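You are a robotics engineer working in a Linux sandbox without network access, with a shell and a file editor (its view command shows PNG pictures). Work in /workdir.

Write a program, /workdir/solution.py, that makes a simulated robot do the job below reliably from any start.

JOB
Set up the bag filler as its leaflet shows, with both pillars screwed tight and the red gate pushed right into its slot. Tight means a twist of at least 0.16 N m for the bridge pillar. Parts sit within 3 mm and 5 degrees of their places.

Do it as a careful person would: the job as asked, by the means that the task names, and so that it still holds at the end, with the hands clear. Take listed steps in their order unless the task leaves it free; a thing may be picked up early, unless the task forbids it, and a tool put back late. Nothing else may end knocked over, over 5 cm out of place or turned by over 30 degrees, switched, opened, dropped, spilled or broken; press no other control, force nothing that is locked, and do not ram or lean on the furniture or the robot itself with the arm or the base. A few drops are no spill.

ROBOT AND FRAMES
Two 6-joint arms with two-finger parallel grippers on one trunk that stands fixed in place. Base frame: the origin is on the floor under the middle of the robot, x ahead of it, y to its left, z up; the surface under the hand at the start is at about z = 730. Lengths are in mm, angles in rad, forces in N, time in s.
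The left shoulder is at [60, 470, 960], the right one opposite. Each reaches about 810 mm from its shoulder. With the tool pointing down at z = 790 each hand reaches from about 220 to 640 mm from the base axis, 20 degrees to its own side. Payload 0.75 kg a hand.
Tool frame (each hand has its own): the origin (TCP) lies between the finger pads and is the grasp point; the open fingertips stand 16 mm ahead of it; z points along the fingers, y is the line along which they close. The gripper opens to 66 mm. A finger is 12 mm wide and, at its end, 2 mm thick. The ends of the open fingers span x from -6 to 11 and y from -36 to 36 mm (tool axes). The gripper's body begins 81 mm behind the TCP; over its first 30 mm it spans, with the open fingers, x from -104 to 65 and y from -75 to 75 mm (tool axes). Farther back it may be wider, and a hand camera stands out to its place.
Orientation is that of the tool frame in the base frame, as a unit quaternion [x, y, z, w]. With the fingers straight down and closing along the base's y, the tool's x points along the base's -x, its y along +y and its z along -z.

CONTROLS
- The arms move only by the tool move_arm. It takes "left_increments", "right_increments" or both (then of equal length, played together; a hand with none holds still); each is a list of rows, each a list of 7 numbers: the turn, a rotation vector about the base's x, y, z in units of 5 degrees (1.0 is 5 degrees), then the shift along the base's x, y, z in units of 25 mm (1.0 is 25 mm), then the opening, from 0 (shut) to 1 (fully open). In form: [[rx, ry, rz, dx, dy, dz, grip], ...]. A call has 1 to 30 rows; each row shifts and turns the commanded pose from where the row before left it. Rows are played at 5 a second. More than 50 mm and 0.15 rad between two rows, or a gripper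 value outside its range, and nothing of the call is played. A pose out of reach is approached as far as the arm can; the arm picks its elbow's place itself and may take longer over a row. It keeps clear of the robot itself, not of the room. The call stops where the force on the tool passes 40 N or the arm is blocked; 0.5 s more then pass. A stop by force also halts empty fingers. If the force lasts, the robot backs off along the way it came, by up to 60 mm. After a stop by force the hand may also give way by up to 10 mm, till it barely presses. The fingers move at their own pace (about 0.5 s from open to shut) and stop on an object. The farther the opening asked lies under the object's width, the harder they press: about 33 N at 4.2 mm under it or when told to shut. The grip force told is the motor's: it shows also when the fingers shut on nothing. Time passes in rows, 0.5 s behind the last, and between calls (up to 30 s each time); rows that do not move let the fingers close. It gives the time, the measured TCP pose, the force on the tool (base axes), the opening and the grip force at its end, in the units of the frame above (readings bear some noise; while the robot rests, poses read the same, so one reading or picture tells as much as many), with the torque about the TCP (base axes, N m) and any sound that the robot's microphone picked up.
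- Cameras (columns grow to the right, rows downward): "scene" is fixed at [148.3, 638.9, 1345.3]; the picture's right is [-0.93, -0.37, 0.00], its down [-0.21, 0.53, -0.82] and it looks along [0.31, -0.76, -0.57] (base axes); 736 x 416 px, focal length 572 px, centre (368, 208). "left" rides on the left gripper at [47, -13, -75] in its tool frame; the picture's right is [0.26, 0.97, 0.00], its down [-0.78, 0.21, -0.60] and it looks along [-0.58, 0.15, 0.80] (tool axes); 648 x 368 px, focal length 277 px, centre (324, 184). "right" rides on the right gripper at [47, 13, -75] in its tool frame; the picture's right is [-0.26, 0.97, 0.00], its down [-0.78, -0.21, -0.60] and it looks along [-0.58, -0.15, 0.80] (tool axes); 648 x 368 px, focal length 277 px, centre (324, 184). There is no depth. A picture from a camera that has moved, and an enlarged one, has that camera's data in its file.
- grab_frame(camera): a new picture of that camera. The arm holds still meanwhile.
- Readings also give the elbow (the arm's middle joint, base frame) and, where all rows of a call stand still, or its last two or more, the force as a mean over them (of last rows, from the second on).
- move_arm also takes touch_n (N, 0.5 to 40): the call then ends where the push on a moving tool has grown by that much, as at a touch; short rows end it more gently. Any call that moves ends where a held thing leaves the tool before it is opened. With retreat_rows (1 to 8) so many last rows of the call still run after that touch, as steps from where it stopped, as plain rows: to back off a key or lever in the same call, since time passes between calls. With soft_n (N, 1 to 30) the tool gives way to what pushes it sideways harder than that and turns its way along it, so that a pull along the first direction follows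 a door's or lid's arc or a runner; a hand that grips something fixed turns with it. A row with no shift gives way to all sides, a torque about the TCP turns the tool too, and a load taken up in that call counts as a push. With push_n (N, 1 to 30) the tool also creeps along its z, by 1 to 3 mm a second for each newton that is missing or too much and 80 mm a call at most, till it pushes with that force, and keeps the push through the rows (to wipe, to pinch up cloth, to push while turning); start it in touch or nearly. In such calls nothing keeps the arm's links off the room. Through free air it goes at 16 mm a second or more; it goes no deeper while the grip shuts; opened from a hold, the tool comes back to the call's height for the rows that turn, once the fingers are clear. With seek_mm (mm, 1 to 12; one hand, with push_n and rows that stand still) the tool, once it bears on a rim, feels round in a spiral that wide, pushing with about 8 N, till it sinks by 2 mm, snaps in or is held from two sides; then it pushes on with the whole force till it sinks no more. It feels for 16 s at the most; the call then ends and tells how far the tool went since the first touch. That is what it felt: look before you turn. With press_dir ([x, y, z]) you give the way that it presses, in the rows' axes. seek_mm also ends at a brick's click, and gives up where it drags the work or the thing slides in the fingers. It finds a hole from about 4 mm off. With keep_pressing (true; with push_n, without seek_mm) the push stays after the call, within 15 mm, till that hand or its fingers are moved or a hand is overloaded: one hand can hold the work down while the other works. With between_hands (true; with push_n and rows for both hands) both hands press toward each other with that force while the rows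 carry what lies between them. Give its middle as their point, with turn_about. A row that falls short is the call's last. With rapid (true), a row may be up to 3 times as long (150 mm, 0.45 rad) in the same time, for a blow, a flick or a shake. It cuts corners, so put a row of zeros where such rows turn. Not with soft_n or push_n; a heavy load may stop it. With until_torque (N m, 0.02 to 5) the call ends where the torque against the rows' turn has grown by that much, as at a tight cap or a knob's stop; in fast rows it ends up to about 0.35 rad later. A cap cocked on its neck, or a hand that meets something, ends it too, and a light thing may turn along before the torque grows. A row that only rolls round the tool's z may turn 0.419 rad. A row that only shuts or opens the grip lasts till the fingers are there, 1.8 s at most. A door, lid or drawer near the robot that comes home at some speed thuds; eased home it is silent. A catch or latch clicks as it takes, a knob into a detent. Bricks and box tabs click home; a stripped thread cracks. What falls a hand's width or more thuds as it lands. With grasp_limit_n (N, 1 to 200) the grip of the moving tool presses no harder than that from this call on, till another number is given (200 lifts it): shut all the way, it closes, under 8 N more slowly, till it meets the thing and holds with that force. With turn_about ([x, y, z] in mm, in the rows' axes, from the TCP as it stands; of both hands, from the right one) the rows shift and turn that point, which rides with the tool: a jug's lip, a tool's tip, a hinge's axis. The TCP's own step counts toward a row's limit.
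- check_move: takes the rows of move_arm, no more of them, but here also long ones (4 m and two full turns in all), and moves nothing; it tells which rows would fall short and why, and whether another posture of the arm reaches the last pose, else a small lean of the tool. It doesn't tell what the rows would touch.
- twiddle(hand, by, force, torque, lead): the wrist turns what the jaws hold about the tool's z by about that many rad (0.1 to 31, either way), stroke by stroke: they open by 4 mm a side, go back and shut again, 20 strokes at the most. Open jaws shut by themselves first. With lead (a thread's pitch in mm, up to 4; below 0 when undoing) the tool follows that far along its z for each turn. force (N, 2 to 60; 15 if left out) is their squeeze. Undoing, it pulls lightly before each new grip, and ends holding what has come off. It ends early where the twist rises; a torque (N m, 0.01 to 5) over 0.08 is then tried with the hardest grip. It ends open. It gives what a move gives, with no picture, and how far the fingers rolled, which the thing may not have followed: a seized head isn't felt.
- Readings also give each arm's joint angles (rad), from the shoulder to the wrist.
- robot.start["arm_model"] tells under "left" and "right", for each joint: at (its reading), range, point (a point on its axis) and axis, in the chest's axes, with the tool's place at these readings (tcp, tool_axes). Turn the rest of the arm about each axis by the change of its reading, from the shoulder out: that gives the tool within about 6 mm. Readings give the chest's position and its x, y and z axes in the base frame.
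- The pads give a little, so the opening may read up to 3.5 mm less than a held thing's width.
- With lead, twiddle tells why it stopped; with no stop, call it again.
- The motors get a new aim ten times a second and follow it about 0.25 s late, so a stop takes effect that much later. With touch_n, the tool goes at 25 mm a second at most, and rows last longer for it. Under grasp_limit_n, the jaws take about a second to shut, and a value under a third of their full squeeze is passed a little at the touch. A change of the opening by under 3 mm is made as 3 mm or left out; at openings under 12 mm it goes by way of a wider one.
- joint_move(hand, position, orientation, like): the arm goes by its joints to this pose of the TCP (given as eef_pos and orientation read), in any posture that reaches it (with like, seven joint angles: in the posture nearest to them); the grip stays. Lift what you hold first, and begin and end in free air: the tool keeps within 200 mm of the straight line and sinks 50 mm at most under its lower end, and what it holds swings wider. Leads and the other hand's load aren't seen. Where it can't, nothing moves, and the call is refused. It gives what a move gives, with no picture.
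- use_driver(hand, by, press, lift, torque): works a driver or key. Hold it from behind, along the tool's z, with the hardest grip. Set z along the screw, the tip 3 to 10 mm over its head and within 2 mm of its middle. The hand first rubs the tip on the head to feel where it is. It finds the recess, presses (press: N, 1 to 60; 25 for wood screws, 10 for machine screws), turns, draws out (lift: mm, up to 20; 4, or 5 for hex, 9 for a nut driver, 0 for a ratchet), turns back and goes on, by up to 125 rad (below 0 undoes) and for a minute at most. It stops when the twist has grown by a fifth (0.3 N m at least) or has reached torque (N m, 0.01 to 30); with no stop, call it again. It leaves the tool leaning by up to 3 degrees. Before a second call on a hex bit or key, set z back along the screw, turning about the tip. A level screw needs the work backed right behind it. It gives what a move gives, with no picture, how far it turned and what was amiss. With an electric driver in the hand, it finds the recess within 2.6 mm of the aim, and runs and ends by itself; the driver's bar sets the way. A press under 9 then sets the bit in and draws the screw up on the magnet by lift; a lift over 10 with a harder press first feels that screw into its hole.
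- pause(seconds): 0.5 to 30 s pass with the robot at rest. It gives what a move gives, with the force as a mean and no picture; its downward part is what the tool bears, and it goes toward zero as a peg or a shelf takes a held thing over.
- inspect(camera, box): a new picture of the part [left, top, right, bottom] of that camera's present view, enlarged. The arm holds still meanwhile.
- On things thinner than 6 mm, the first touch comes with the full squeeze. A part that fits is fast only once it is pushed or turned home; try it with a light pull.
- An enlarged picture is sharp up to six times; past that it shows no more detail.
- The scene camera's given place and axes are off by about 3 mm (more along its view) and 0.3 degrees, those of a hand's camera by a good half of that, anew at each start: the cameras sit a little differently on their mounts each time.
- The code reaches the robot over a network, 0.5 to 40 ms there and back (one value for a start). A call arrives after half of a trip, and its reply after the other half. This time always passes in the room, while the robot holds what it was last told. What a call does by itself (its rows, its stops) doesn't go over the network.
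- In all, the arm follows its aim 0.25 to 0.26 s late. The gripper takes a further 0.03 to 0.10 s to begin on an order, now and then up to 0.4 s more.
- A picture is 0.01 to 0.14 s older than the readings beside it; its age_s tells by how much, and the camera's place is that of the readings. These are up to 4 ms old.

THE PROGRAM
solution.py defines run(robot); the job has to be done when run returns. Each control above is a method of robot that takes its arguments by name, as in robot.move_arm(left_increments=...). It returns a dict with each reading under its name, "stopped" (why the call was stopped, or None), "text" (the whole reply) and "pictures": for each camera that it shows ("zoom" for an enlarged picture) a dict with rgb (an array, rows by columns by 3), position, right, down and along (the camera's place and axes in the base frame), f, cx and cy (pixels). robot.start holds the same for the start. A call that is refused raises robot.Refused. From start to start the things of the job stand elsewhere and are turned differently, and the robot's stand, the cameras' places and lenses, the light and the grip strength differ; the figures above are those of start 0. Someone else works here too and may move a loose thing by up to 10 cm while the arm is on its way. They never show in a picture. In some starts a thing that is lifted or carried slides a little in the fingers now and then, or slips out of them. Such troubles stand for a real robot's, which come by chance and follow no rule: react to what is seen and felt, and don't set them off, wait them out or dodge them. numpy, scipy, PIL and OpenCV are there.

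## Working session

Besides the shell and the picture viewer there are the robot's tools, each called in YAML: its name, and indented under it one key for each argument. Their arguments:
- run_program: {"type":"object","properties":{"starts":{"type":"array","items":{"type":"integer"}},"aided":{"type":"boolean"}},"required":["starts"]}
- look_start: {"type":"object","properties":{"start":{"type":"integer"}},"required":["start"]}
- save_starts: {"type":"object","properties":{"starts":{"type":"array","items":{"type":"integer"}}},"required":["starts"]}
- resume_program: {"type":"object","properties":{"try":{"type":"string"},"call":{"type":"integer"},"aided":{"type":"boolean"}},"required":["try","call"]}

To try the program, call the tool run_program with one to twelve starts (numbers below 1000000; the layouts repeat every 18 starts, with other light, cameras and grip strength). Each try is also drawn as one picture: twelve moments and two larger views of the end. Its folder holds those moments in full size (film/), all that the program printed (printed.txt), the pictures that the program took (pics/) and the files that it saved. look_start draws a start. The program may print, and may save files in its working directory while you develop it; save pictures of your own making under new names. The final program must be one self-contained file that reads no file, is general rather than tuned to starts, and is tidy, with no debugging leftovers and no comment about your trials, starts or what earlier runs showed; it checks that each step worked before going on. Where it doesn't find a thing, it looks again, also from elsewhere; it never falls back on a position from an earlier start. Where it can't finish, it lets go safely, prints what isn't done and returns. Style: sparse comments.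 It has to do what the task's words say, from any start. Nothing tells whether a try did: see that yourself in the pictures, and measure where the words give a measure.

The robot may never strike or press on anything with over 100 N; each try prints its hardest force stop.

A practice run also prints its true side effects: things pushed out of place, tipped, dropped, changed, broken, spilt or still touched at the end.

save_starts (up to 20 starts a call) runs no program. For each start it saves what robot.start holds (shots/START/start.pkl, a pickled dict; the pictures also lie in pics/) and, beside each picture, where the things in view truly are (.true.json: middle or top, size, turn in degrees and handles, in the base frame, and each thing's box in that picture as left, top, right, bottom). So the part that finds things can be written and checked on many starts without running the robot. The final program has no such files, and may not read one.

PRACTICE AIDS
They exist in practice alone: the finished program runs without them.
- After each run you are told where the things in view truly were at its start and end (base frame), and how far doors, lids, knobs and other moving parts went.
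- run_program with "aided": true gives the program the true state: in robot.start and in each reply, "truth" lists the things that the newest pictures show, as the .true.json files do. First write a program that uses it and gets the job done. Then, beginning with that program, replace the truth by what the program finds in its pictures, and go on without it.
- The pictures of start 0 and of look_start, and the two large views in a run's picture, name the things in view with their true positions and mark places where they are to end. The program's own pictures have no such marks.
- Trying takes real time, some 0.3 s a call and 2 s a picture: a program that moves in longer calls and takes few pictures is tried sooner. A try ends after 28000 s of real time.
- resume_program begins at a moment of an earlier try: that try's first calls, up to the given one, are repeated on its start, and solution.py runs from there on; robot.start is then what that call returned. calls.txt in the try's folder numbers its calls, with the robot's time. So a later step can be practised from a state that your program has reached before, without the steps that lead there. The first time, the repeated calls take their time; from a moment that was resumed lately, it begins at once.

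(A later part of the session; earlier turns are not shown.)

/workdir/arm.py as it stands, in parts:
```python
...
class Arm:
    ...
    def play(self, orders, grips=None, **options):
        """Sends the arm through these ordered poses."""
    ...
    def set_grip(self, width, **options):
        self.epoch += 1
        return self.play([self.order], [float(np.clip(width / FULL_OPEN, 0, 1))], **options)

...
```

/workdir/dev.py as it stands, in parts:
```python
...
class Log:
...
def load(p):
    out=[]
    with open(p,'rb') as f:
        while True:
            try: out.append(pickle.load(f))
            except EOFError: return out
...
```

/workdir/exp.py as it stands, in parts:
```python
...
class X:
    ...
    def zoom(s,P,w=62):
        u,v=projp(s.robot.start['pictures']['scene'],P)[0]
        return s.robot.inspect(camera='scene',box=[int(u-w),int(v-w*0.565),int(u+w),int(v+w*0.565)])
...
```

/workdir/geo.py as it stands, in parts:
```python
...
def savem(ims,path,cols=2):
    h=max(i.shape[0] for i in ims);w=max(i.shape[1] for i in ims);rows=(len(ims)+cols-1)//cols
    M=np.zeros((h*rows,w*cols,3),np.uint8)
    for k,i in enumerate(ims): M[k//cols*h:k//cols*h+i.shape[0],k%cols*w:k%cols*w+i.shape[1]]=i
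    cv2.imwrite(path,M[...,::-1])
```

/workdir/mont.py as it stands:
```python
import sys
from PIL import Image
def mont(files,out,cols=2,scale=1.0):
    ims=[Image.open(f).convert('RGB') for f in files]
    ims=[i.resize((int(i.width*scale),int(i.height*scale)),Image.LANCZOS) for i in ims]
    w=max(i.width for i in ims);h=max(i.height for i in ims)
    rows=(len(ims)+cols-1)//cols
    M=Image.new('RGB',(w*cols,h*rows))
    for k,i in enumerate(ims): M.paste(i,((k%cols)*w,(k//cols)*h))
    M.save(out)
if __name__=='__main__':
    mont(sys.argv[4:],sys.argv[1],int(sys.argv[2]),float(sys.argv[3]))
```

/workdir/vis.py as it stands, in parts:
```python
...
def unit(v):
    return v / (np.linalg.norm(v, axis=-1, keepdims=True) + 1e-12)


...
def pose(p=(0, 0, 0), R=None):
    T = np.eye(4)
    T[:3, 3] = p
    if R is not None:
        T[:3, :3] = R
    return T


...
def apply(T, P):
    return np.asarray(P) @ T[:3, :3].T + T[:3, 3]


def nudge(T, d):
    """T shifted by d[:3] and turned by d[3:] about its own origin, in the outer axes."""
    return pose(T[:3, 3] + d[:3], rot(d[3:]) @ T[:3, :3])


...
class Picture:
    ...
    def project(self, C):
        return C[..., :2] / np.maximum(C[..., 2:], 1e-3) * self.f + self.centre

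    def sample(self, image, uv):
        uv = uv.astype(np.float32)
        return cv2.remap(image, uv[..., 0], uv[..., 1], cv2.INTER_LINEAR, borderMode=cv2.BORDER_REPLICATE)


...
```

```bash
cd /workdir && grep -v "^look\|in hand" runs/010_start3/printed.txt | head -85
```

```text
foot [460.14  67.95 760.16] [0.  1.1 4.1] [ 0.23  0.2  -0.02]
   truth bridge pillar [500.0, 215.0, 788.0] -90.0 0 [739.0, 838.0]
   truth bridge pillar [460.0, 68.0, 810.0] -98.0 0 [760.0, 859.0]
0 miss [-0.73  0.02 -0.28  0.12  0.02  0.26] after grip [ 0.73 -0.02  0.28 -0.12 -0.02 -0.  ] 22.9 12.5 [ 0.12  0.01 -0.03]
     [ 1.72 -0.82 -0.34 -0.45 -0.4   0.12] [ 9.3 -9.2 -0.8] [0.21 0.15 0.06] None None
     [ 2.3  -2.26 -0.16 -0.61 -0.87  0.51] [ 19.2 -20.2  -4.3] [0.06 0.19 0.08] None None
     [ 1.24 -3.79 -0.17 -0.74 -0.62  0.33] [ 15.8 -17.8  -5.1] [-0.13 -0.06  0.06] None None
     [-0.42 -4.82 -0.26 -0.84 -0.47  0.23] [ 16.7 -18.6  -4.8] [ 0.04  0.2  -0.01] None None
     [-1.93 -5.17 -0.35 -0.47 -0.28  0.02] [  9.7 -11.2  -5.9] [-0.22 -0.15  0.04] None None
     [-3.33 -5.01 -0.31 -0.6  -0.3  -0.25] [ 2.6 -5.4 -6.7] [-0.24 -0.13  0.01] None None
[('bridge pillar', [459.0, 69.0, 809.0], 96.0, [760.0, 859.0]), ('filler base', [459.0, 1.0, 753.0], -89.0, [739.0, 767.0])]
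1 miss [-1.33  0.83 -1.27  0.25  0.32 -0.1 ] after grip [ 0.34  0.77  2.48 -0.16  0.09  0.1 ] 23.2 12.7 [ 0.35  0.17 -0.05]
     [ 1.72 -0.23  2.46 -0.22 -0.37  0.34] [ 2.7 -2.   2.3] [0.16 0.3  0.03] None None
     [ 1.91 -2.06  2.34 -0.68 -0.51  0.4 ] [ 14.5 -15.9   0.1] [0.05 0.18 0.09] None None
     [ 1.05 -3.4   2.33 -0.63 -0.66 -0.03] [ 14.2 -15.7   0.2] [0.03 0.16 0.06] None None
     [-0.12 -4.53  2.04 -0.74 -0.53  0.07] [ 14.2 -16.8   0.8] [0.12 0.26 0.03] None None
     [-1.42 -5.28  2.07 -0.92 -0.64  0.02] [ 10.3 -13.1  -0.4] [-0.11  0.07  0.01] None None
     [-2.83 -5.11  1.98 -0.49 -0.25 -0.25] [ 2.  -3.5  0.1] [-0.2  -0.19  0.01] None None
[('bridge pillar', [459.0, 69.0, 808.0], -82.0, [759.0, 858.0]), ('filler base', [460.0, 1.0, 753.0], -90.0, [739.0, 767.0])]
2 miss [-1.63 -0.58  0.74  0.04  0.24  0.11] after grip [ 1.13  1.38 -0.73  0.13 -0.05  0.1 ] 23.2 13.0 [ 0.23  0.23 -0.02]
     [ 2.01  0.17 -0.44 -0.23 -0.26  0.81] [ 3.6 -2.4 -6.4] [0.08 0.19 0.06] None None
     [ 1.5  -1.35 -0.36 -0.55 -0.42  0.63] [ 18.9 -19.4  -6.6] [0.08 0.14 0.08] None None
     [-0.16 -2.88 -0.47 -0.4  -0.39  0.22] [ 15.8 -15.8  -6.7] [0.05 0.17 0.06] None None
     [-1.11 -3.62 -0.36 -0.67 -0.44 -0.02] [ 18.3 -20.3  -5.9] [0.14 0.16 0.03] None None
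     [-1.92 -4.27 -0.54 -0.81 -0.41  0.02] [ 18.2 -18.5  -2.3] [ 0.17  0.22 -0.02] None None
     [-3.63 -4.3  -0.52 -0.49 -0.25  0.01] [ 10. -11.  -4.] [-0.02  0.    0.02] None None
[('bridge pillar', [458.0, 69.0, 808.0], 97.0, [758.0, 857.0]), ('filler base', [459.0, 1.0, 753.0], -89.0, [739.0, 767.0])]
3 miss [-1.74 -0.08 -2.57  0.47  0.4   0.26] after grip [-0.16  1.68  1.77  0.27  0.25 -0.26] 23.2 12.9 [-0.19 -0.2  -0.03]
     [ 1.41  0.58  1.66 -0.16  0.09  0.59] [-6.   6.1  0.4] [0.27 0.15 0.06] None None
     [ 1.7  -1.45  1.24 -0.53 -0.3   0.74] [ 6.5 -8.  -7.6] [-0.06  0.07  0.07] None None
     [ 0.94 -3.79  1.12 -0.7  -0.51  0.33] [ 15.5 -17.8  -5.3] [0.08 0.18 0.06] None None
     [-0.52 -5.12  1.33 -0.9  -0.56  0.07] [ 12.4 -15.4  -4.9] [-0.19 -0.16  0.05] None None
     [-2.43 -5.87  0.85 -0.87 -0.16  0.02] [ 13.4 -16.8  -6.9] [0.1  0.14 0.01] None None
     [-4.44 -5.5   0.87 -0.54 -0.15 -0.25] [  9.9 -11.7  -3.2] [0.27 0.16 0.01] None None
[('bridge pillar', [458.0, 69.0, 807.0], -75.0, [758.0, 857.0]), ('filler base', [459.0, 1.0, 753.0], -89.0, [739.0, 767.0])]
4 miss [-1.04 -0.57 -3.87  0.19  0.17  0.  ] after grip [-0.56  1.67  3.88 -0.05  0.13 -0.  ] 23.2 12.7 [ 0.28  0.14 -0.03]
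     [ 1.02 -0.02  3.85 -0.12 -0.25  0.  ] [-2.1  0.7  5.2] [0.33 0.18 0.03] None None
     [ 1.2  -1.36  3.64 -0.42 -0.32  0.74] [ 7.3 -7.6 -0.2] [0.13 0.18 0.04] None None
     [ 0.75 -3.19  3.63 -0.78 -0.72  0.22] [ 4.4 -5.5 -1.8] [-0.26 -0.21  0.04] None None
     [-0.51 -4.93  3.43 -1.   -0.49  0.07] [ 13.8 -14.4  -1. ] [0.17 0.18 0.03] None None
     [-2.22 -5.37  3.15 -0.81 -0.41  0.02] [ 5.1 -7.   0.9] [-0.15 -0.1   0.06] None None
     [-4.03 -5.3   3.17 -0.59 -0.04 -0.14] [ 4.7 -7.2 -0.2] [-0.16 -0.15  0.04] None None
[('bridge pillar', [458.0, 69.0, 807.0], 114.0, [757.0, 856.0]), ('filler base', [459.0, 1.0, 753.0], -89.0, [739.0, 767.0])]
5 miss [-0.13 -0.88 -0.07 -0.12 -0.32 -0.1 ] after grip [ 0.23  2.49 -1.84  0.52  0.22 -0.  ] 22.9 12.7 [0.15 0.1  0.05]
     [ 1.6   0.78 -2.05 -0.13 -0.13  0.82] [ 14.8 -12.9  -4.5] [0.17 0.29 0.02] None None
     [ 1.6  -1.34 -1.77 -0.43 -0.43  0.4 ] [ 16.2 -17.   -6.8] [0.2  0.18 0.05] None None
     [ 0.44 -3.38 -1.78 -0.55 -0.45  0.22] [ 17.3 -19.1  -6.6] [0.1  0.19 0.04] None None
     [-1.03 -4.81 -1.98 -0.77 -0.37  0.23] [ 13.4 -15.1  -7.4] [-0.05  0.    0.01] None None
     [-2.93 -5.36 -1.87 -0.53 -0.03 -0.06] [ 13.9 -17.6  -5.2] [ 0.22  0.17 -0.02] None None
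     [-5.25 -5.19 -2.15 -0.33  0.21 -0.24] [ 10.7 -14.   -4.5] [0.14 0.16 0.02] None None
[('bridge pillar', [458.0, 70.0, 806.0], -55.0, [756.0, 855.0]), ('filler base', [459.0, 2.0, 753.0], -89.0, [739.0, 767.0])]
6 miss [-0.32 -0.09  0.15 -0.09 -0.06 -0.1 ] after grip [-1.17  1.89 -0.43  0.08  0.42 -0.11] 23.2 12.9 [-0.04 -0.21 -0.02]
     [ 0.12  0.79 -0.45 -0.03 -0.01  0.01] [-2.5  2.7  0.8] [ 0.22  0.17 -0.01] None None
     [ 0.3  -0.84 -0.57 -0.55 -0.42  0.29] [ 15.9 -16.   -0.7] [0.11 0.22 0.06] None None
     [-0.15 -2.38 -0.48 -0.4  -0.39  0.08] [ 6.6 -7.5 -2. ] [-0.17 -0.12  0.09] None None
     [-1.51 -3.42 -0.27 -0.83 -0.47 -0.5 ] [ 8.  -9.5 -2.6] [-0.14 -0.24  0.03] None None
     [-2.72 -3.76 -0.56 -0.62 -0.1  -0.14] [ 14.1 -16.3   0.9] [0.28 0.27 0.01] None None
     [-4.13 -3.89 -0.73 -0.54 -0.15  0.01] [ 12.2 -14.2  -0.1] [0.29 0.28 0.02] None None
[('bridge pillar', [458.0, 70.0, 805.0], 129.0, [756.0, 855.0]), ('filler base', [459.0, 2.0, 753.0], -89.0, [739.0, 767.0])]
7 miss [ 1.77 -1.    0.53 -0.1  -0.68  0.11] after grip [-1.97  1.1  -0.03  0.21  0.72 -0.11] 23.2 16.4 [0.1  0.11 0.01]
     [-1.1   0.49 -0.15  0.31  0.03  0.35] [ 1.7 -1.5  1.9] [0.31 0.25 0.07] None None
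     [-0.61 -0.64 -0.37 -0.16 -0.12  0.52] [ 4.6 -5.  -7.8] [-0.06  0.05  0.05] None None
     [-0.65 -1.88 -0.49 -0.31 -0.17  0.08] [ 12.2 -14.   -5.4] [0.07 0.13 0.04] None None
     [-1.62 -2.91 -0.48 -0.47 -0.17  0.23] [ 2.2 -3.8 -9.6] [-0.27 -0.21  0.05] None None
     [-2.63 -3.46 -0.76 -0.38 -0.21  0.02] [ 14.8 -17.2  -4.3] [0.23 0.26 0.02] None None
     [-3.74 -3.59 -0.65 -0.13  0.05 -0.24] [ 2.  -5.  -1.9] [-0.25 -0.24  0.04] None None
[('bridge pillar', [458.0, 70.0, 805.0], -43.0, [755.0, 854.0]), ('filler base', [459.0, 2.0, 753.0], -89.0, [739.0, 767.0])]
8 miss [-0.02  0.91 -0.05  0.08  0.13  0.11] after grip [-1.68  1.09  0.06  0.55  0.48  0.1 ] 23.2 12.6 [ 0.31  0.2  -0.07]
     [-0.6   0.49  0.05 -0.06  0.22  0.59] [ 6.5 -6.8 -4.9] [-0.1  -0.04  0.11] None None
     [ 0.27 -0.64 -0.27 -0.29 -0.22  1.67] [  0.8   0.  -10.3] [-0.26 -0.19  0.21] None None
     [-1.37 -1.07 -0.48 -0.21 -0.22  0.84] [ 12.2 -14.   -1.3] [0.12 0.17 0.18] None None
     [-1.63 -1.2  -0.68 -0.15 -0.12  0.71] [ 12.7 -13.9  -2.4] [0.15 0.19 0.12] None None
     [-1.92 -0.75 -0.67 -0.05 -0.08  0.6 ] [ 13.2 -14.1  -3.5] [0.11 0.24 0.08] None None
     [-1.22 -0.58 -1.05 -0.23 -0.    0.37] [ 11.9 -13.6  -0.6] [0.11 0.22 0.09] None None
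[('bridge pillar', [458.0, 70.0, 805.0], -88.0, [755.0, 854.0]), ('filler base', [459.0, 2.0, 753.0], -89.0, [739.0, 767.0])]
9 miss [-0.62 -0.19  0.06 -0.09 -0.06  0.11] after grip [-0.78  1.79 -0.55  0.44  0.44  0.36] 22.9 12.6 [ 0.26  0.23 -0.02]
     [ 0.39  0.98 -0.66 -0.14 -0.02  1.63] [ 14.7 -13.7  -2.9] [0.11 0.21 0.24] None None
     [-0.82 -0.44 -0.57 -0.06 -0.25  0.97] [ 3.8 -4.2 -6.6] [-0.28 -0.16  0.18] None None
     [-1.17 -1.17 -0.39 -0.19  0.14  0.84] [ 12.2 -14.    0. ] [0.1  0.24 0.15] None None
     [-1.72 -0.9  -0.29 -0.06 -0.18  0.55] [ 14.1 -14.9  -0.4] [0.11 0.26 0.06] None None
     [-1.62 -0.95 -0.48 -0.19  0.1   0.51] [ 12.7 -14.2  -0.9] [0.16 0.26 0.07] None None
     [-1.93 -1.77 -1.16 -0.18 -0.1   0.78] [ 11.  -13.    0.2] [0.21 0.18 0.08] None None
[('bridge pillar', [458.0, 70.0, 805.0], -88.0, [755.0, 854.0]), ('filler base', [459.0, 2.0, 753.0], -89.0, [739.0, 767.0])]
10 miss [-1.52  0.82 -2.87  0.27 -0.04  0.  ] after grip [-0.57  1.49  2.99  0.08  0.42 -0.15] 22.9 12.7 [ 0.05 -0.15 -0.04]
     [ 0.79  0.97  1.77 -0.02 -0.12  1.51] [ 4.  -5.4  4. ] [0.22 0.15 0.17] None None
```

```bash
cd /workdir && ls runs/010_start3/*.png && python3 mont.py tmp/a.png 2 1.3 runs/010_start3/pics/007_left.png runs/010_start3/o004.png runs/010_start3/o006.png runs/010_start3/o009.png
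```

```text
runs/010_start3/film.png
runs/010_start3/o001.png
runs/010_start3/o002.png
runs/010_start3/o003.png
runs/010_start3/o004.png
runs/010_start3/o005.png
runs/010_start3/o006.png
runs/010_start3/o007.png
runs/010_start3/o008.png
runs/010_start3/o009.png
```

View /workdir/tmp/a.png

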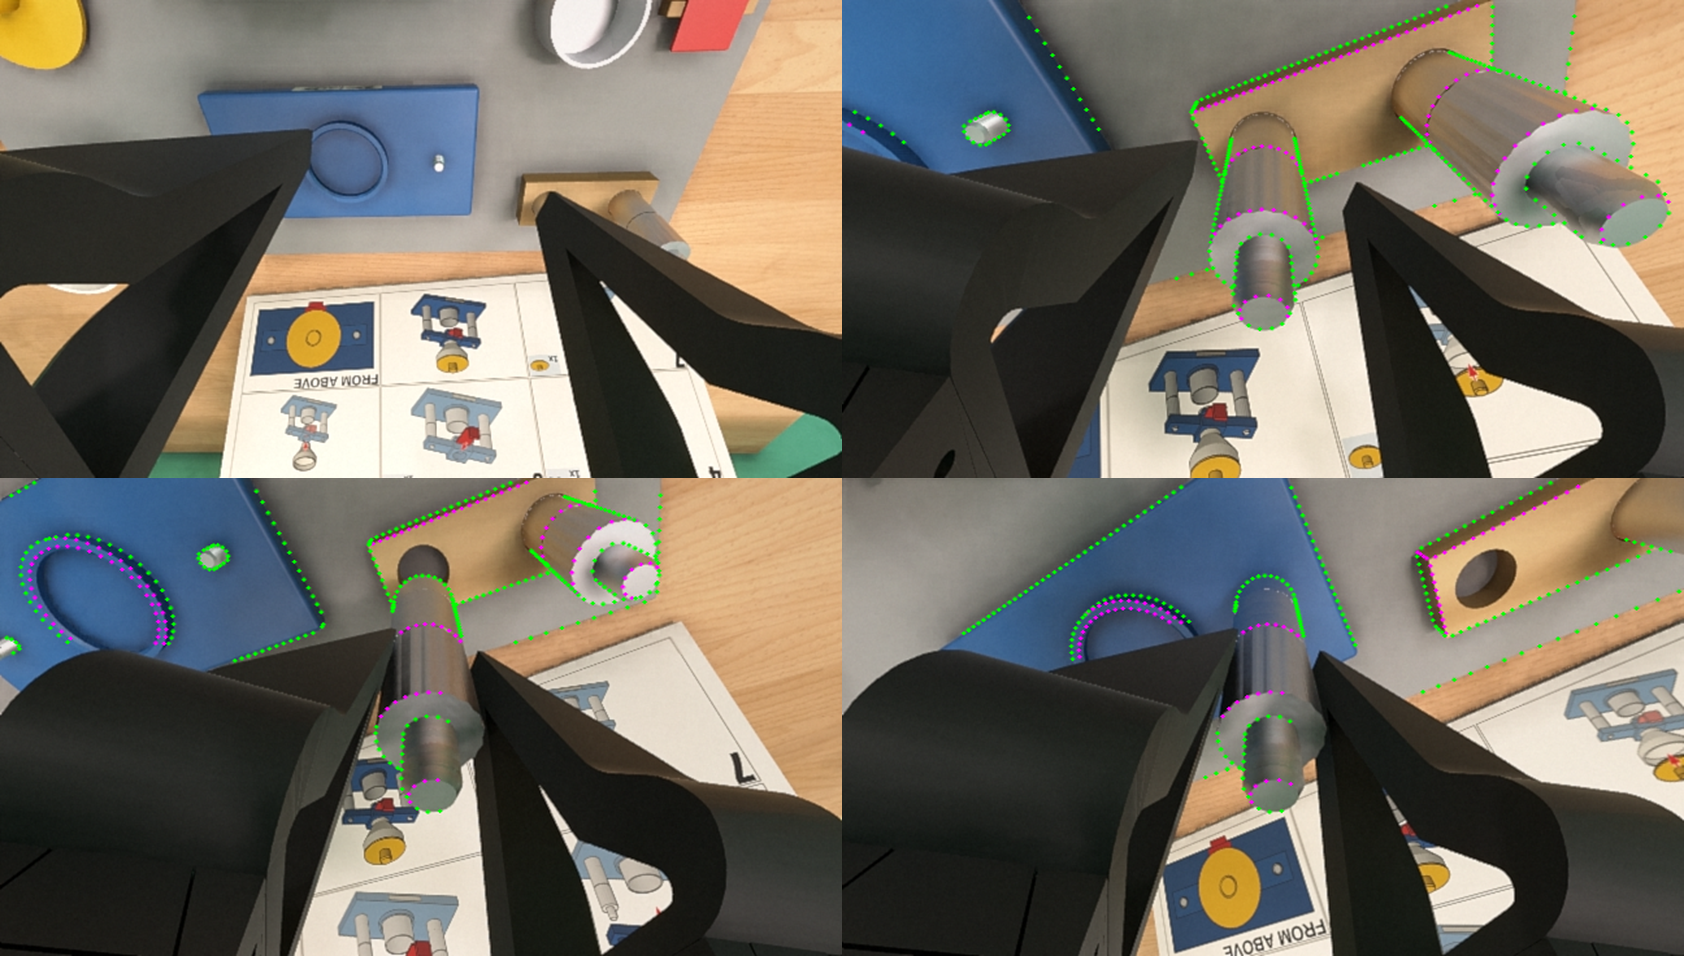

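```bash
cd /workdir && cat > solution.py <<'E'
import sys; sys.path.insert(0,'/workdir')
from exp import *
def run(robot):
    robot=Log(robot); out=[]
    for side in('left','right'):
        a=Arm(robot,side)
        a.go(pose((380,a.sign*300,980),aim(0,0)),35)
        for w in(66,45,24,0):
            a.set_grip(w); a.play([a.order])
            d=robot.grab_frame(camera=side)['pictures'][side]
            out.append((side,a.width,a.told,d))
    pickle.dump(out,open('fing.pkl','wb'))
E
```

```text
(no output)
```

run_program:
  starts: [3,4,6,7]
  aided: true

```text
start 3: the program ran to its end; ended at 16 s after 26 calls; force stops 0; side effects: none; picture: runs/011_start3/film.png
truly, at the start (base frame, mm): catch cup middle [370.0, 153.0, 758.0], turned -90.0 degrees; hopper bridge middle [320.0, 0.0, 760.0], turned -90.0 degrees; slide gate middle [356.0, 228.0, 763.0], turned -90.0 degrees; button hopper middle [490.0, -190.0, 782.0], turned -90.0 degrees; hopper cover middle [350.0, -190.0, 754.0], turned -90.0 degrees; bridge pillar middle [500.0, 215.0, 788.0], turned -90.0 degrees; bridge pillar middle [500.0, 155.0, 788.0], turned -90.0 degrees; filler board middle [400.0, 0.0, 744.0], turned -90.0 degrees; filler base middle [460.0, 0.0, 753.0], turned -90.0 degrees; bag filler leaflet middle [696.0, 85.0, 863.0], turned -85.0 degrees
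truly, at the end (base frame, mm): catch cup middle [370.0, 153.0, 758.0], turned -90.0 degrees; hopper bridge middle [320.0, 0.0, 760.0], turned -90.0 degrees; slide gate middle [356.0, 228.0, 763.0], turned -90.0 degrees; button hopper middle [490.0, -190.0, 782.0], turned -90.0 degrees; hopper cover middle [350.0, -190.0, 754.0], turned -90.0 degrees; bridge pillar middle [500.0, 215.0, 788.0], turned -90.0 degrees; bridge pillar middle [500.0, 155.0, 788.0], turned -90.0 degrees; filler board middle [400.0, 0.0, 744.0], turned -90.0 degrees; filler base middle [460.0, 0.0, 753.0], turned -90.0 degrees; bag filler leaflet middle [696.0, 85.0, 863.0], turned -85.0 degrees

start 4: the program ran to its end; ended at 17 s after 26 calls; force stops 0; side effects: none; picture: runs/011_start4/film.png
truly, at the start (base frame, mm): catch cup middle [420.0, 153.0, 758.0], turned -90.0 degrees; hopper bridge middle [370.0, 0.0, 760.0], turned -90.0 degrees; slide gate middle [406.0, 228.0, 763.0], turned -90.0 degrees; button hopper middle [540.0, -190.0, 782.0], turned -90.0 degrees; hopper cover middle [379.0, -180.0, 754.0], turned 103.0 degrees; bridge pillar middle [550.0, 215.0, 788.0], turned -90.0 degrees; bridge pillar middle [550.0, 155.0, 788.0], turned -90.0 degrees; filler board middle [450.0, 0.0, 744.0], turned -90.0 degrees; filler base middle [510.0, 0.0, 753.0], turned -90.0 degrees
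truly, at the end (base frame, mm): catch cup middle [420.0, 153.0, 758.0], turned -90.0 degrees; hopper bridge middle [370.0, 0.0, 760.0], turned -90.0 degrees; slide gate middle [406.0, 228.0, 763.0], turned -90.0 degrees; button hopper middle [540.0, -190.0, 782.0], turned -90.0 degrees; hopper cover middle [379.0, -180.0, 754.0], turned 103.0 degrees; bridge pillar middle [550.0, 215.0, 788.0], turned -90.0 degrees; bridge pillar middle [550.0, 155.0, 788.0], turned -90.0 degrees; filler board middle [450.0, 0.0, 744.0], turned -90.0 degrees; filler base middle [510.0, 0.0, 753.0], turned -90.0 degrees

start 6: the program ran to its end; ended at 16 s after 26 calls; force stops 0; side effects: none; picture: runs/011_start6/film.png
truly, at the start (base frame, mm): catch cup middle [478.0, 44.0, 758.0], turned -121.0 degrees; hopper bridge middle [370.0, -100.0, 760.0], turned -90.0 degrees; slide gate middle [406.0, 128.0, 763.0], turned -90.0 degrees; button hopper middle [540.0, -290.0, 782.0], turned -90.0 degrees; hopper cover middle [400.0, -273.0, 754.0], turned 113.0 degrees; bridge pillar middle [550.0, 115.0, 788.0], turned -90.0 degrees; bridge pillar middle [550.0, 55.0, 788.0], turned -90.0 degrees; filler board middle [450.0, -100.0, 744.0], turned -90.0 degrees; filler base middle [510.0, -100.0, 753.0], turned -90.0 degrees
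truly, at the end (base frame, mm): catch cup middle [478.0, 44.0, 758.0], turned -121.0 degrees; hopper bridge middle [370.0, -100.0, 760.0], turned -90.0 degrees; slide gate middle [406.0, 128.0, 763.0], turned -90.0 degrees; button hopper middle [540.0, -290.0, 782.0], turned -90.0 degrees; hopper cover middle [400.0, -273.0, 754.0], turned 113.0 degrees; bridge pillar middle [550.0, 115.0, 788.0], turned -90.0 degrees; bridge pillar middle [550.0, 55.0, 788.0], turned -90.0 degrees; filler board middle [450.0, -100.0, 744.0], turned -90.0 degrees; filler base middle [510.0, -100.0, 753.0], turned -90.0 degrees

start 7: the program ran to its end; ended at 16 s after 26 calls; force stops 0; side effects: none; picture: runs/011_start7/film.png
truly, at the start (base frame, mm): catch cup middle [422.0, -5.0, 758.0], turned -90.0 degrees; hopper bridge middle [320.0, -150.0, 760.0], turned -90.0 degrees; slide gate middle [356.0, 78.0, 763.0], turned -90.0 degrees; button hopper middle [490.0, -340.0, 782.0], turned -90.0 degrees; hopper cover middle [337.0, -355.0, 754.0], turned -49.0 degrees; bridge pillar middle [500.0, 65.0, 788.0], turned -90.0 degrees; bridge pillar middle [500.0, 5.0, 788.0], turned -90.0 degrees; filler base middle [460.0, -150.0, 753.0], turned -90.0 degrees; filler board middle [400.0, -150.0, 744.0], turned -90.0 degrees; bag filler leaflet middle [700.0, -56.0, 863.0], turned -96.0 degrees
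truly, at the end (base frame, mm): catch cup middle [422.0, -5.0, 758.0], turned -90.0 degrees; hopper bridge middle [320.0, -150.0, 760.0], turned -90.0 degrees; slide gate middle [356.0, 78.0, 763.0], turned -90.0 degrees; button hopper middle [490.0, -340.0, 782.0], turned -90.0 degrees; hopper cover middle [337.0, -355.0, 754.0], turned -49.0 degrees; bridge pillar middle [500.0, 65.0, 788.0], turned -90.0 degrees; bridge pillar middle [500.0, 5.0, 788.0], turned -90.0 degrees; filler base middle [460.0, -150.0, 753.0], turned -90.0 degrees; filler board middle [400.0, -150.0, 744.0], turned -90.0 degrees; bag filler leaflet middle [700.0, -56.0, 863.0], turned -96.0 degrees
```

```bash
cd /workdir && cat > f1.py <<'E'
import pickle,glob
from dev import *; from vis import *; from geo import savem
D=pickle.load(open('runs/011_start3/fing.pkl','rb'))
ims=[]
for side,w,told,d in D:
    p=Picture(d); m=inv(told)@p.told
    print(side,w,m[:3,3],d['f'])
    im=(255*(p.rgb/255)**.6).astype(np.uint8)
    for sg in(-1,1):
        P=np.array([(-28,3.5,-44),(-1.5,0,14),(10.5,0,14),(10.5,2.5,14),(22,20,-44)],float)
        uv=p.project(apply(inv(m),(P+EY*w/2)*[1,sg,1]))
        for u,v in uv: cv2.circle(im,(int(u),int(v)),2,(255,0,0),-1)
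    ims.append(im)
savem(ims[:4]+ims[4:6],'tmp/a.png',2)
E
python3 f1.py
```

```text
left 66.0 [ 47.38 -12.99 -76.02] 277.0
left 45.0 [ 47.38 -12.89 -75.52] 277.0
left 23.9 [ 47.55 -12.99 -75.67] 277.0
left 0.0 [ 47.35 -13.18 -75.78] 277.0
right 66.0 [ 47.17  12.34 -75.48] 277.0
right 45.0 [ 47.25  12.54 -75.48] 277.0
right 23.9 [ 47.1   12.39 -75.36] 277.0
right 0.0 [ 47.08  12.25 -75.28] 277.0
```

View /workdir/tmp/a.png

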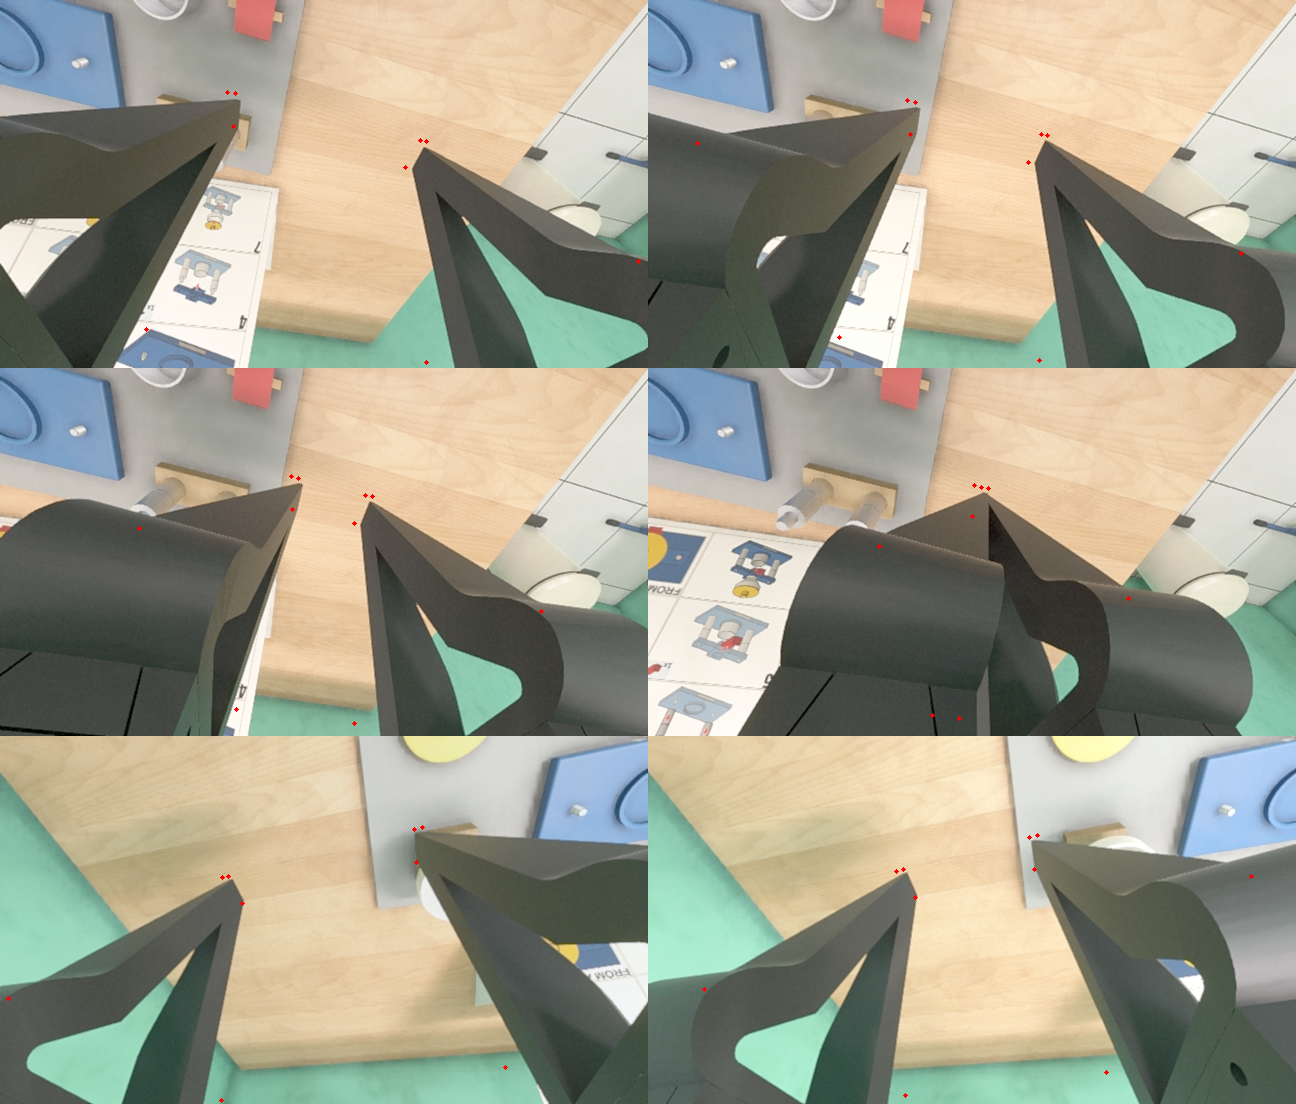

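```bash
cd /workdir && cat > f2.py <<'E'
import pickle,glob
from dev import *; from vis import *; from geo import savem
from scipy.optimize import least_squares
S=[]
for st in(3,4,6,7):
    D=pickle.load(open(f'runs/011_start{st}/fing.pkl','rb'))
    for side in('left','right'):
        ds=[(w,Picture(d),told) for s,w,told,d in D if s==side]
        m=inv(ds[0][2])@ds[0][1].told
        S.append((st,side,m,[(w,p) for w,p,_ in ds[:3]]))
for st in range(18):
    s=pickle.load(open(f'shots/{st}/start.pkl','rb'))
    if st in(3,4,6,7): continue
    for side in('left','right'):
        p=Picture(s['pictures'][side]); told=pose(s[side+'_eef_pos'],Ro.from_quat(s[side+'_orientation']).as_matrix())
        S.append((st,side,inv(told)@p.told,[(s[side+'_grip_width'],p)]))
# polyline: A_end,P1 ; P1,P2 ; P3,C_end
V0=np.array([(-16,2,-20),(-1.5,0,13),(9,0,14),(9,2,14),(16,12,-20)],float)
SEG=[(0,1,14),(1,2,4),(3,4,12)]
def pts(V,w,sg):
    P=[];T=[]
    for i,j,n in SEG:
        t=(np.arange(n)+1)/(n+1); P.append(V[i]+np.outer(t,V[j]-V[i])); T.append(np.tile(V[j]-V[i],(n,1)))
    return (np.vstack(P)+EY*w/2)*[1,sg,1],np.vstack(T)*[1,sg,1]
def meas(V,m,w,p,reach):
    out=[]
    for sg in(-1,1):
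        P,T=pts(V,w,sg); uv=p.project(apply(inv(m),P)); t=unit(p.project(apply(inv(m),P+T*.01))-uv); n=np.c_[t[:,1],-t[:,0]]*sg
        offs=np.arange(-reach,reach+.01,.5)
        g=p.soft.sum(2)/3
        at=uv[:,None]+n[:,None]*offs[None,:,None]
        a=p.sample(g,at+n[:,None]*.75); b=p.sample(g,at-n[:,None]*.75); inner=p.sample(g,at-n[:,None]*2.5)
        Sx=np.maximum(a-b,0)*(inner<110)
        k=np.clip(Sx.argmax(1),1,len(offs)-2); i=np.arange(len(k)); a,b,c=Sx[i,k-1],Sx[i,k],Sx[i,k+1]
        sh=offs[k]+.5*np.clip(.5*(a-c)/np.minimum(a-2*b+c,-1e-6),-.5,.5)
        out.append((sg,uv+n*sh[:,None],n,(b>12)*1.0))
    return out
V=V0.copy(); X=np.zeros((len(S),6))
for reach in(14,10,6,3,2):
    M=[[meas(V,nudge(m,X[k]),w,p,reach) for w,p in ps] for k,(st,side,m,ps) in enumerate(S)]
    def res(z,raw=False):
        V=z[:15].reshape(5,3); X=z[15:].reshape(-1,6); r=[]
        for k,(st,side,m,ps) in enumerate(S):
            mi=inv(nudge(m,X[k]))
            for (w,p),ms in zip(ps,M[k]):
                for sg,q,n,wt in ms:
                    r.append(((p.project(apply(mi,pts(V,w,sg)[0]))-q)*n).sum(1)*wt/.5)
        r=np.concatenate(r)
        if raw: return r*.5
        r=r/np.sqrt(1+(r/ (reach/1.5))**2)
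        return np.r_[r,(X/[1.5,1.5,1.5,.003,.003,.003]).ravel(),(V-V0).ravel()/4]
    z=least_squares(res,np.r_[V.ravel(),X.ravel()],x_scale=np.r_[np.ones(15),np.tile([1,1,1,.01,.01,.01],len(S))],max_nfev=6).x
    V=z[:15].reshape(5,3); X=z[15:].reshape(-1,6); r=res(z,True)
    print(reach,np.median(np.abs(r[r!=0])),(r!=0).mean()); print(V)
for k,(st,side,m,ps) in enumerate(S): print(st,side,m[:3,3],X[k,:3],np.degrees(X[k,3:]),'true',m[:3,3]+X[k,:3])
print(X[:,:3].std(0))
E
time python3 f2.py
```

```text
14 0.10866852951261174 0.9897435897435898
[[-11.62   3.29 -15.89]
 [ -0.8    0.01  14.87]
 [ 10.59   0.1   15.45]
 [  4.33  -3.9   35.74]
 [ 11.23   9.96   3.02]]
10 0.09975186642377037 0.830448717948718
[[-13.96   3.63 -20.89]
 [ -1.03  -0.04  14.9 ]
 [ 12.1    0.13  15.27]
 [  6.42  -2.73  25.65]
 [ 11.37   8.63   1.29]]
6 0.08812284139981408 0.8426282051282051
[[-12.85   3.26 -17.65]
 [ -1.01  -0.02  15.13]
 [  8.29   0.14  15.46]
 [  8.88   2.97  13.84]
 [ 15.77  17.75 -19.34]]
3 0.07950156919968016 0.9839743589743589
[[-14.74   3.79 -22.76]
 [ -1.    -0.04  15.09]
 [  9.95   0.1   15.32]
 [  8.11   0.91  18.01]
 [ 15.53  16.58 -18.53]]
2 0.08246053056187858 0.9891025641025641
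[[-13.82   3.53 -20.29]
 [ -0.98  -0.04  15.08]
 [  8.71   0.09  15.33]
 [  9.04   3.07  13.35]
 [ 15.49  16.5  -18.24]]
3 left [ 47.38 -12.99 -76.02] [-0.36 -1.78  1.81] [ 0.14  0.13 -0.21] true [ 47.02 -14.78 -74.21]
3 right [ 47.17  12.34 -75.48] [ 0.16 -0.17 -0.29] [-0.04 -0.05  0.08] true [ 47.33  12.17 -75.77]
4 left [ 46.14 -12.18 -76.24] [ 0.75 -1.39  2.61] [ 0.08 -0.03 -0.17] true [ 46.89 -13.57 -73.63]
4 right [ 47.3   12.4  -75.26] [-0.2  -0.18  0.32] [ 0.09  0.03 -0.01] true [ 47.1   12.22 -74.94]
6 left [ 47.23 -11.69 -75.8 ] [ 1.84 -1.96  1.06] [ 0.28  0.13 -0.32] true [ 49.07 -13.65 -74.74]
6 right [ 47.25  12.51 -75.03] [ 0.16  1.31 -1.51] [ 0.06  0.04 -0.19] true [ 47.41  13.82 -76.54]
7 left [ 47.54 -13.06 -76.  ] [-1.46 -0.95  1.22] [ 0.03  0.15 -0.23] true [ 46.07 -14.01 -74.77]
7 right [ 46.75  12.3  -75.22] [ 1.85  0.61 -2.13] [ 0.06  0.13 -0.  ] true [ 48.6   12.91 -77.35]
0 left [ 47.26 -11.98 -75.67] [-2.46 -0.21 -0.37] [ 0.06 -0.05 -0.2 ] true [ 44.8  -12.19 -76.04]
0 right [ 47.03  12.42 -75.57] [ 0.89 -0.19  0.31] [-0.   -0.05  0.08] true [ 47.92  12.23 -75.26]
1 left [ 46.11 -12.71 -76.33] [ 1.38 -0.08  0.75] [ 0.03 -0.01 -0.23] true [ 47.49 -12.79 -75.57]
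1 right [ 47.05  12.48 -75.28] [ 1.52  0.47 -4.22] [ 0.1  -0.1  -0.01] true [ 48.57  12.96 -79.5 ]
2 left [ 47.58 -13.23 -75.81] [-2.92  0.82  1.93] [-0.03 -0.06 -0.11] true [ 44.66 -12.42 -73.89]
2 right [ 47.05  12.49 -74.94] [ 0.47 -0.19  1.92] [-0.03 -0.    0.22] true [ 47.52  12.29 -73.02]
5 left [ 46.23 -12.67 -75.79] [-0.6   1.05  0.09] [-0.02  0.07  0.06] true [ 45.63 -11.61 -75.69]
5 right [ 47.28  12.62 -75.51] [-1.93 -0.73  0.52] [ 0.19 -0.05 -0.13] true [ 45.34  11.89 -75.  ]
8 left [ 46.64 -11.48 -76.18] [-0.37 -0.67  0.79] [-0.01 -0.02 -0.11] true [ 46.27 -12.15 -75.39]
8 right [ 47.31  12.48 -75.48] [ 0.55 -1.54  1.09] [ 0.09 -0.05  0.01] true [ 47.85  10.94 -74.39]
9 left [ 46.74 -12.25 -75.6 ] [ 0.85 -0.04 -4.12] [-0.03  0.06 -0.07] true [ 47.58 -12.29 -79.72]
9 right [ 47.15  12.73 -75.36] [ 0.75 -0.24 -2.35] [-0.13  0.01  0.15] true [ 47.9   12.5  -77.71]
10 left [ 46.56 -13.12 -75.98] [-0.15  1.58  0.37] [-0.07 -0.02 -0.07] true [ 46.41 -11.54 -75.61]
10 right [ 47.05  12.73 -75.37] [ 0.23 -0.58  0.9 ] [0.06 0.11 0.04] true [ 47.28  12.15 -74.47]
11 left [ 47.99 -12.92 -76.43] [-0.42 -0.96  2.88] [ 0.14  0.06 -0.19] true [ 47.57 -13.88 -73.55]
11 right [ 46.68  12.67 -75.54] [-0.7  -0.14  0.31] [ 0.03 -0.02  0.01] true [ 45.98  12.54 -75.23]
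12 left [ 46.99 -11.84 -76.01] [-0.36 -1.13 -1.12] [-0.03 -0.09 -0.1 ] true [ 46.63 -12.97 -77.14]
12 right [ 47.33  12.48 -75.18] [ 2.65  0.23 -3.04] [-0.03 -0.07  0.01] true [ 49.97  12.71 -78.21]
13 left [ 47.46 -12.92 -76.21] [-0.34 -0.21 -0.13] [ 0.06 -0.12 -0.11] true [ 47.12 -13.13 -76.34]
13 right [ 46.85  12.38 -75.38] [ 0.44 -0.33 -0.57] [ 0.03 -0.08  0.01] true [ 47.29  12.05 -75.95]
14 left [ 46.22 -12.27 -76.16] [ 0.75 -1.83 -0.21] [ 0.1   0.01 -0.04] true [ 46.97 -14.1  -76.37]
14 right [ 47.35  12.48 -75.38] [-0.68 -0.32 -0.59] [ 0.1  -0.08  0.09] true [ 46.67  12.17 -75.97]
15 left [ 47.27 -12.56 -75.23] [-1.14  0.77 -1.88] [-0.05  0.03 -0.07] true [ 46.14 -11.8  -77.11]
15 right [ 47.53  12.79 -75.39] [ 0.76 -0.07 -1.44] [ 0.14  0.03 -0.12] true [ 48.29  12.73 -76.83]
16 left [ 46.96 -12.92 -76.01] [ 1.38 -0.04 -0.57] [-0.05  0.01 -0.03] true [ 48.33 -12.96 -76.58]
16 right [ 47.11  12.33 -75.46] [-2.08  1.48  1.03] [-0.05 -0.07  0.06] true [ 45.03  13.81 -74.43]
17 left [ 46.65 -13.32 -75.82] [-1.48  0.52  2.57] [-0.06 -0.02  0.02] true [ 45.17 -12.81 -73.25]
17 right [ 47.1   12.73 -75.46] [ 0.03 -0.65  1.47] [-0.05  0.03  0.16] true [ 47.13  12.08 -74.  ]
[1.23 0.88 1.72]
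real	0m41.119s
user	0m46.796s
sys	0m0.412s
```

```bash
cd /workdir && cat > solution.py <<'E'
import sys; sys.path.insert(0,'/workdir')
from exp import *
def run(robot):
    x=X(robot,3); a=x.R; out=[]
    sc=robot.start['pictures']['scene']; print(sc['position'])
    c=np.array(sc['position']); P=np.array([400,-100,930.]); d=unit(c-P); az=np.arctan2(d[1],d[0]); print(az)
    x.L.go(pose((250,480,950),aim(0,0)),35)
    for T in [pose(P,aim(az-np.pi/2,0)),pose(P,aim(az-np.pi,0)),pose(P+[0,0,60],aim(az,1.4)),pose(P+[0,0,60],aim(az,2.0)),pose(P,aim(az-np.pi/2,0))]:
        try: a.go(T,30)
        except Exception as e: print(e); continue
        r=x.zoom(a.told[:3,3]-a.told[:3,2]*80,150); out.append((a.told,a.width,r['pictures']['zoom']))
    pickle.dump(out,open('grip.pkl','wb'))
E
```

```text
(no output)
```

run_program:
  starts: [3]
  aided: true

```text
start 3: the program ran to its end; ended at 17 s after 11 calls; force stops 0; side effects: none; picture: runs/012_start3/film.png
truly, at the start (base frame, mm): catch cup middle [370.0, 153.0, 758.0], turned -90.0 degrees; hopper bridge middle [320.0, 0.0, 760.0], turned -90.0 degrees; slide gate middle [356.0, 228.0, 763.0], turned -90.0 degrees; button hopper middle [490.0, -190.0, 782.0], turned -90.0 degrees; hopper cover middle [350.0, -190.0, 754.0], turned -90.0 degrees; bridge pillar middle [500.0, 215.0, 788.0], turned -90.0 degrees; bridge pillar middle [500.0, 155.0, 788.0], turned -90.0 degrees; filler board middle [400.0, 0.0, 744.0], turned -90.0 degrees; filler base middle [460.0, 0.0, 753.0], turned -90.0 degrees; bag filler leaflet middle [696.0, 85.0, 863.0], turned -85.0 degrees
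truly, at the end (base frame, mm): catch cup middle [370.0, 153.0, 758.0], turned -90.0 degrees; hopper bridge middle [320.0, 0.0, 760.0], turned -90.0 degrees; slide gate middle [356.0, 228.0, 763.0], turned -90.0 degrees; button hopper middle [490.0, -190.0, 782.0], turned -90.0 degrees; bridge pillar middle [500.0, 215.0, 788.0], turned -90.0 degrees; bridge pillar middle [500.0, 155.0, 788.0], turned -90.0 degrees; filler base middle [460.0, 0.0, 753.0], turned -90.0 degrees; filler board middle [400.0, 0.0, 744.0], turned -90.0 degrees; bag filler leaflet middle [696.0, 85.0, 863.0], turned -85.0 degrees
[-136.9  527.6 1325.1]
2.278463914584114
a pose is out of the right arm's reach
a pose is out of the right arm's reach
```

```bash
cd /workdir && cat > f3.py <<'E'
import pickle,sys
from dev import *; from vis import *; from geo import savem
D=pickle.load(open(sys.argv[1],'rb')); ims=[]
for told,w,d in D:
    p=Picture(d); im=np.ascontiguousarray((255*(p.rgb/255)**.55).astype(np.uint8))
    def box(lo,hi,c):
        V=np.array([[x,y,z] for x in(lo[0],hi[0]) for y in(lo[1],hi[1]) for z in(lo[2],hi[2])],float)
        uv=p.project(apply(inv(p.told)@told,V)).astype(int)
        for i in range(8):
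            for b in(1,2,4):
                if not i&b: cv2.line(im,tuple(uv[i].tolist()),tuple(uv[i|b].tolist()),c,1)
    box((-104,-75,-111),(65,75,-81),(255,0,0)); box((-6,-36,0),(11,36,16),(0,255,0))
    ims.append(im)
savem(ims,'tmp/a.png',2)
E
python3 f3.py runs/012_start3/grip.pkl
```

```text
(no output)
```

View /workdir/tmp/a.png

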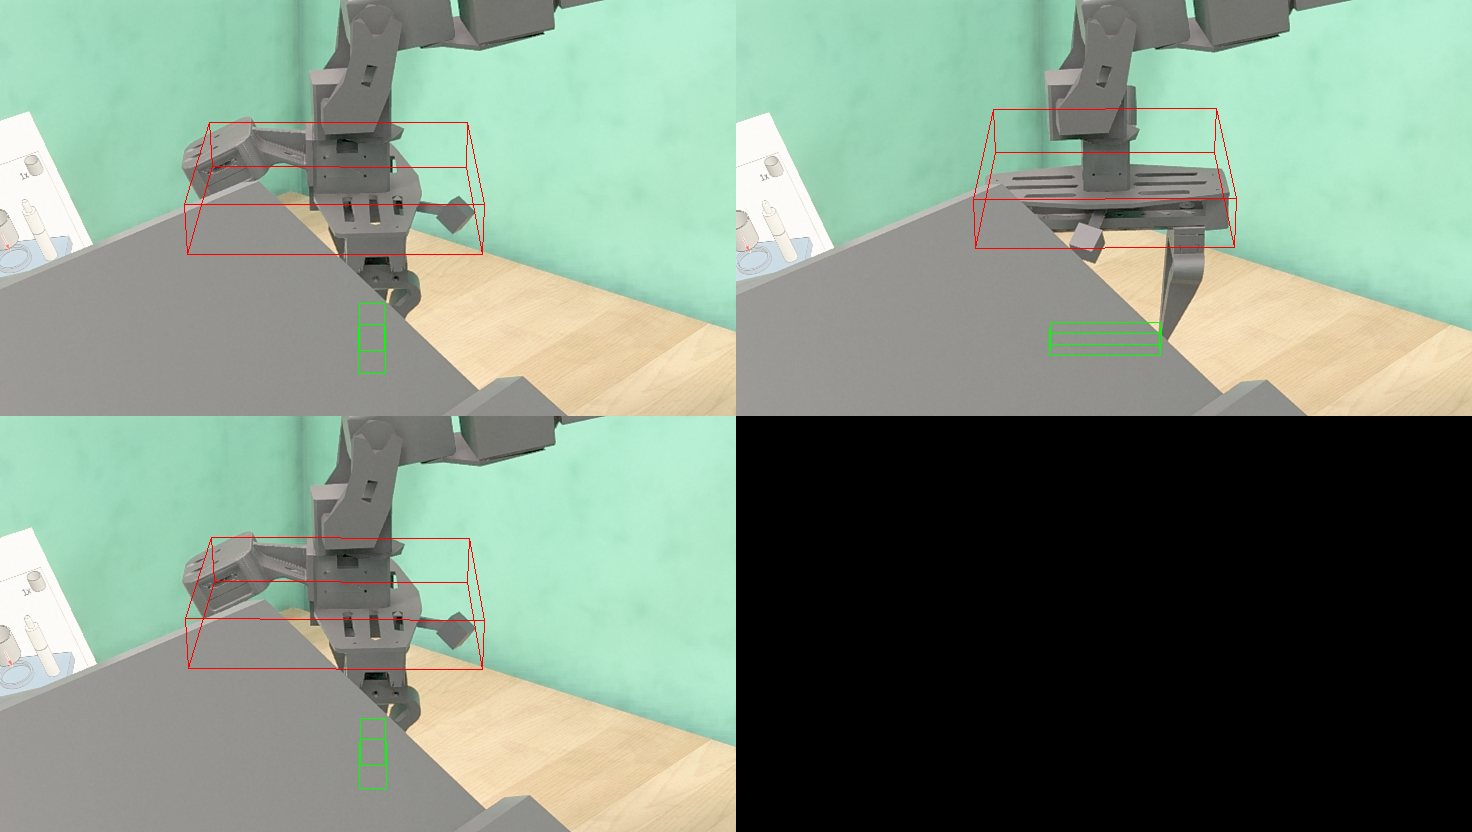

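```bash
cd /workdir && cat > f4.py <<'E'
import pickle,sys
from dev import *; from vis import *; from geo import savem
ims=[]
B=[((-33,-76,-108),(33,76,-79)),((33,-28,-100),(66,28,-70)),((-112,-28,-150),(-33,28,-92)),((-42,-35,-235),(42,35,-108))]
for st in range(18):
    s=pickle.load(open(f'shots/{st}/start.pkl','rb')); p=Picture(s['pictures']['scene'])
    for side in('left','right'):
        told=pose(s[side+'_eef_pos'],Ro.from_quat(s[side+'_orientation']).as_matrix())
        c=p.project(apply(inv(p.told)@told,[0,0,-80.])); 
        if not(100<c[0]<636 and 70<c[1]<340): continue
        k=2; im=cv2.resize((255*(p.rgb/255)**.55).astype(np.uint8),None,fx=k,fy=k,interpolation=cv2.INTER_CUBIC)
        for lo,hi in B:
            V=np.array([[x,y,z] for x in(lo[0],hi[0]) for y in(lo[1],hi[1]) for z in(lo[2],hi[2])],float)
            uv=(p.project(apply(inv(p.told)@told,V))*k).astype(int)
            for i in range(8):
                for b in(1,2,4):
                    if not i&b: cv2.line(im,tuple(uv[i].tolist()),tuple(uv[i|b].tolist()),(255,0,0),1)
        u,v=(c*k).astype(int); ims.append(np.pad(im,((300,300),(300,300),(0,0)))[v+100:v+500,u+100:u+500])
print(len(ims)); savem(ims[:12],'tmp/a.png',4)
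E
python3 f4.py
```

```text
25
```

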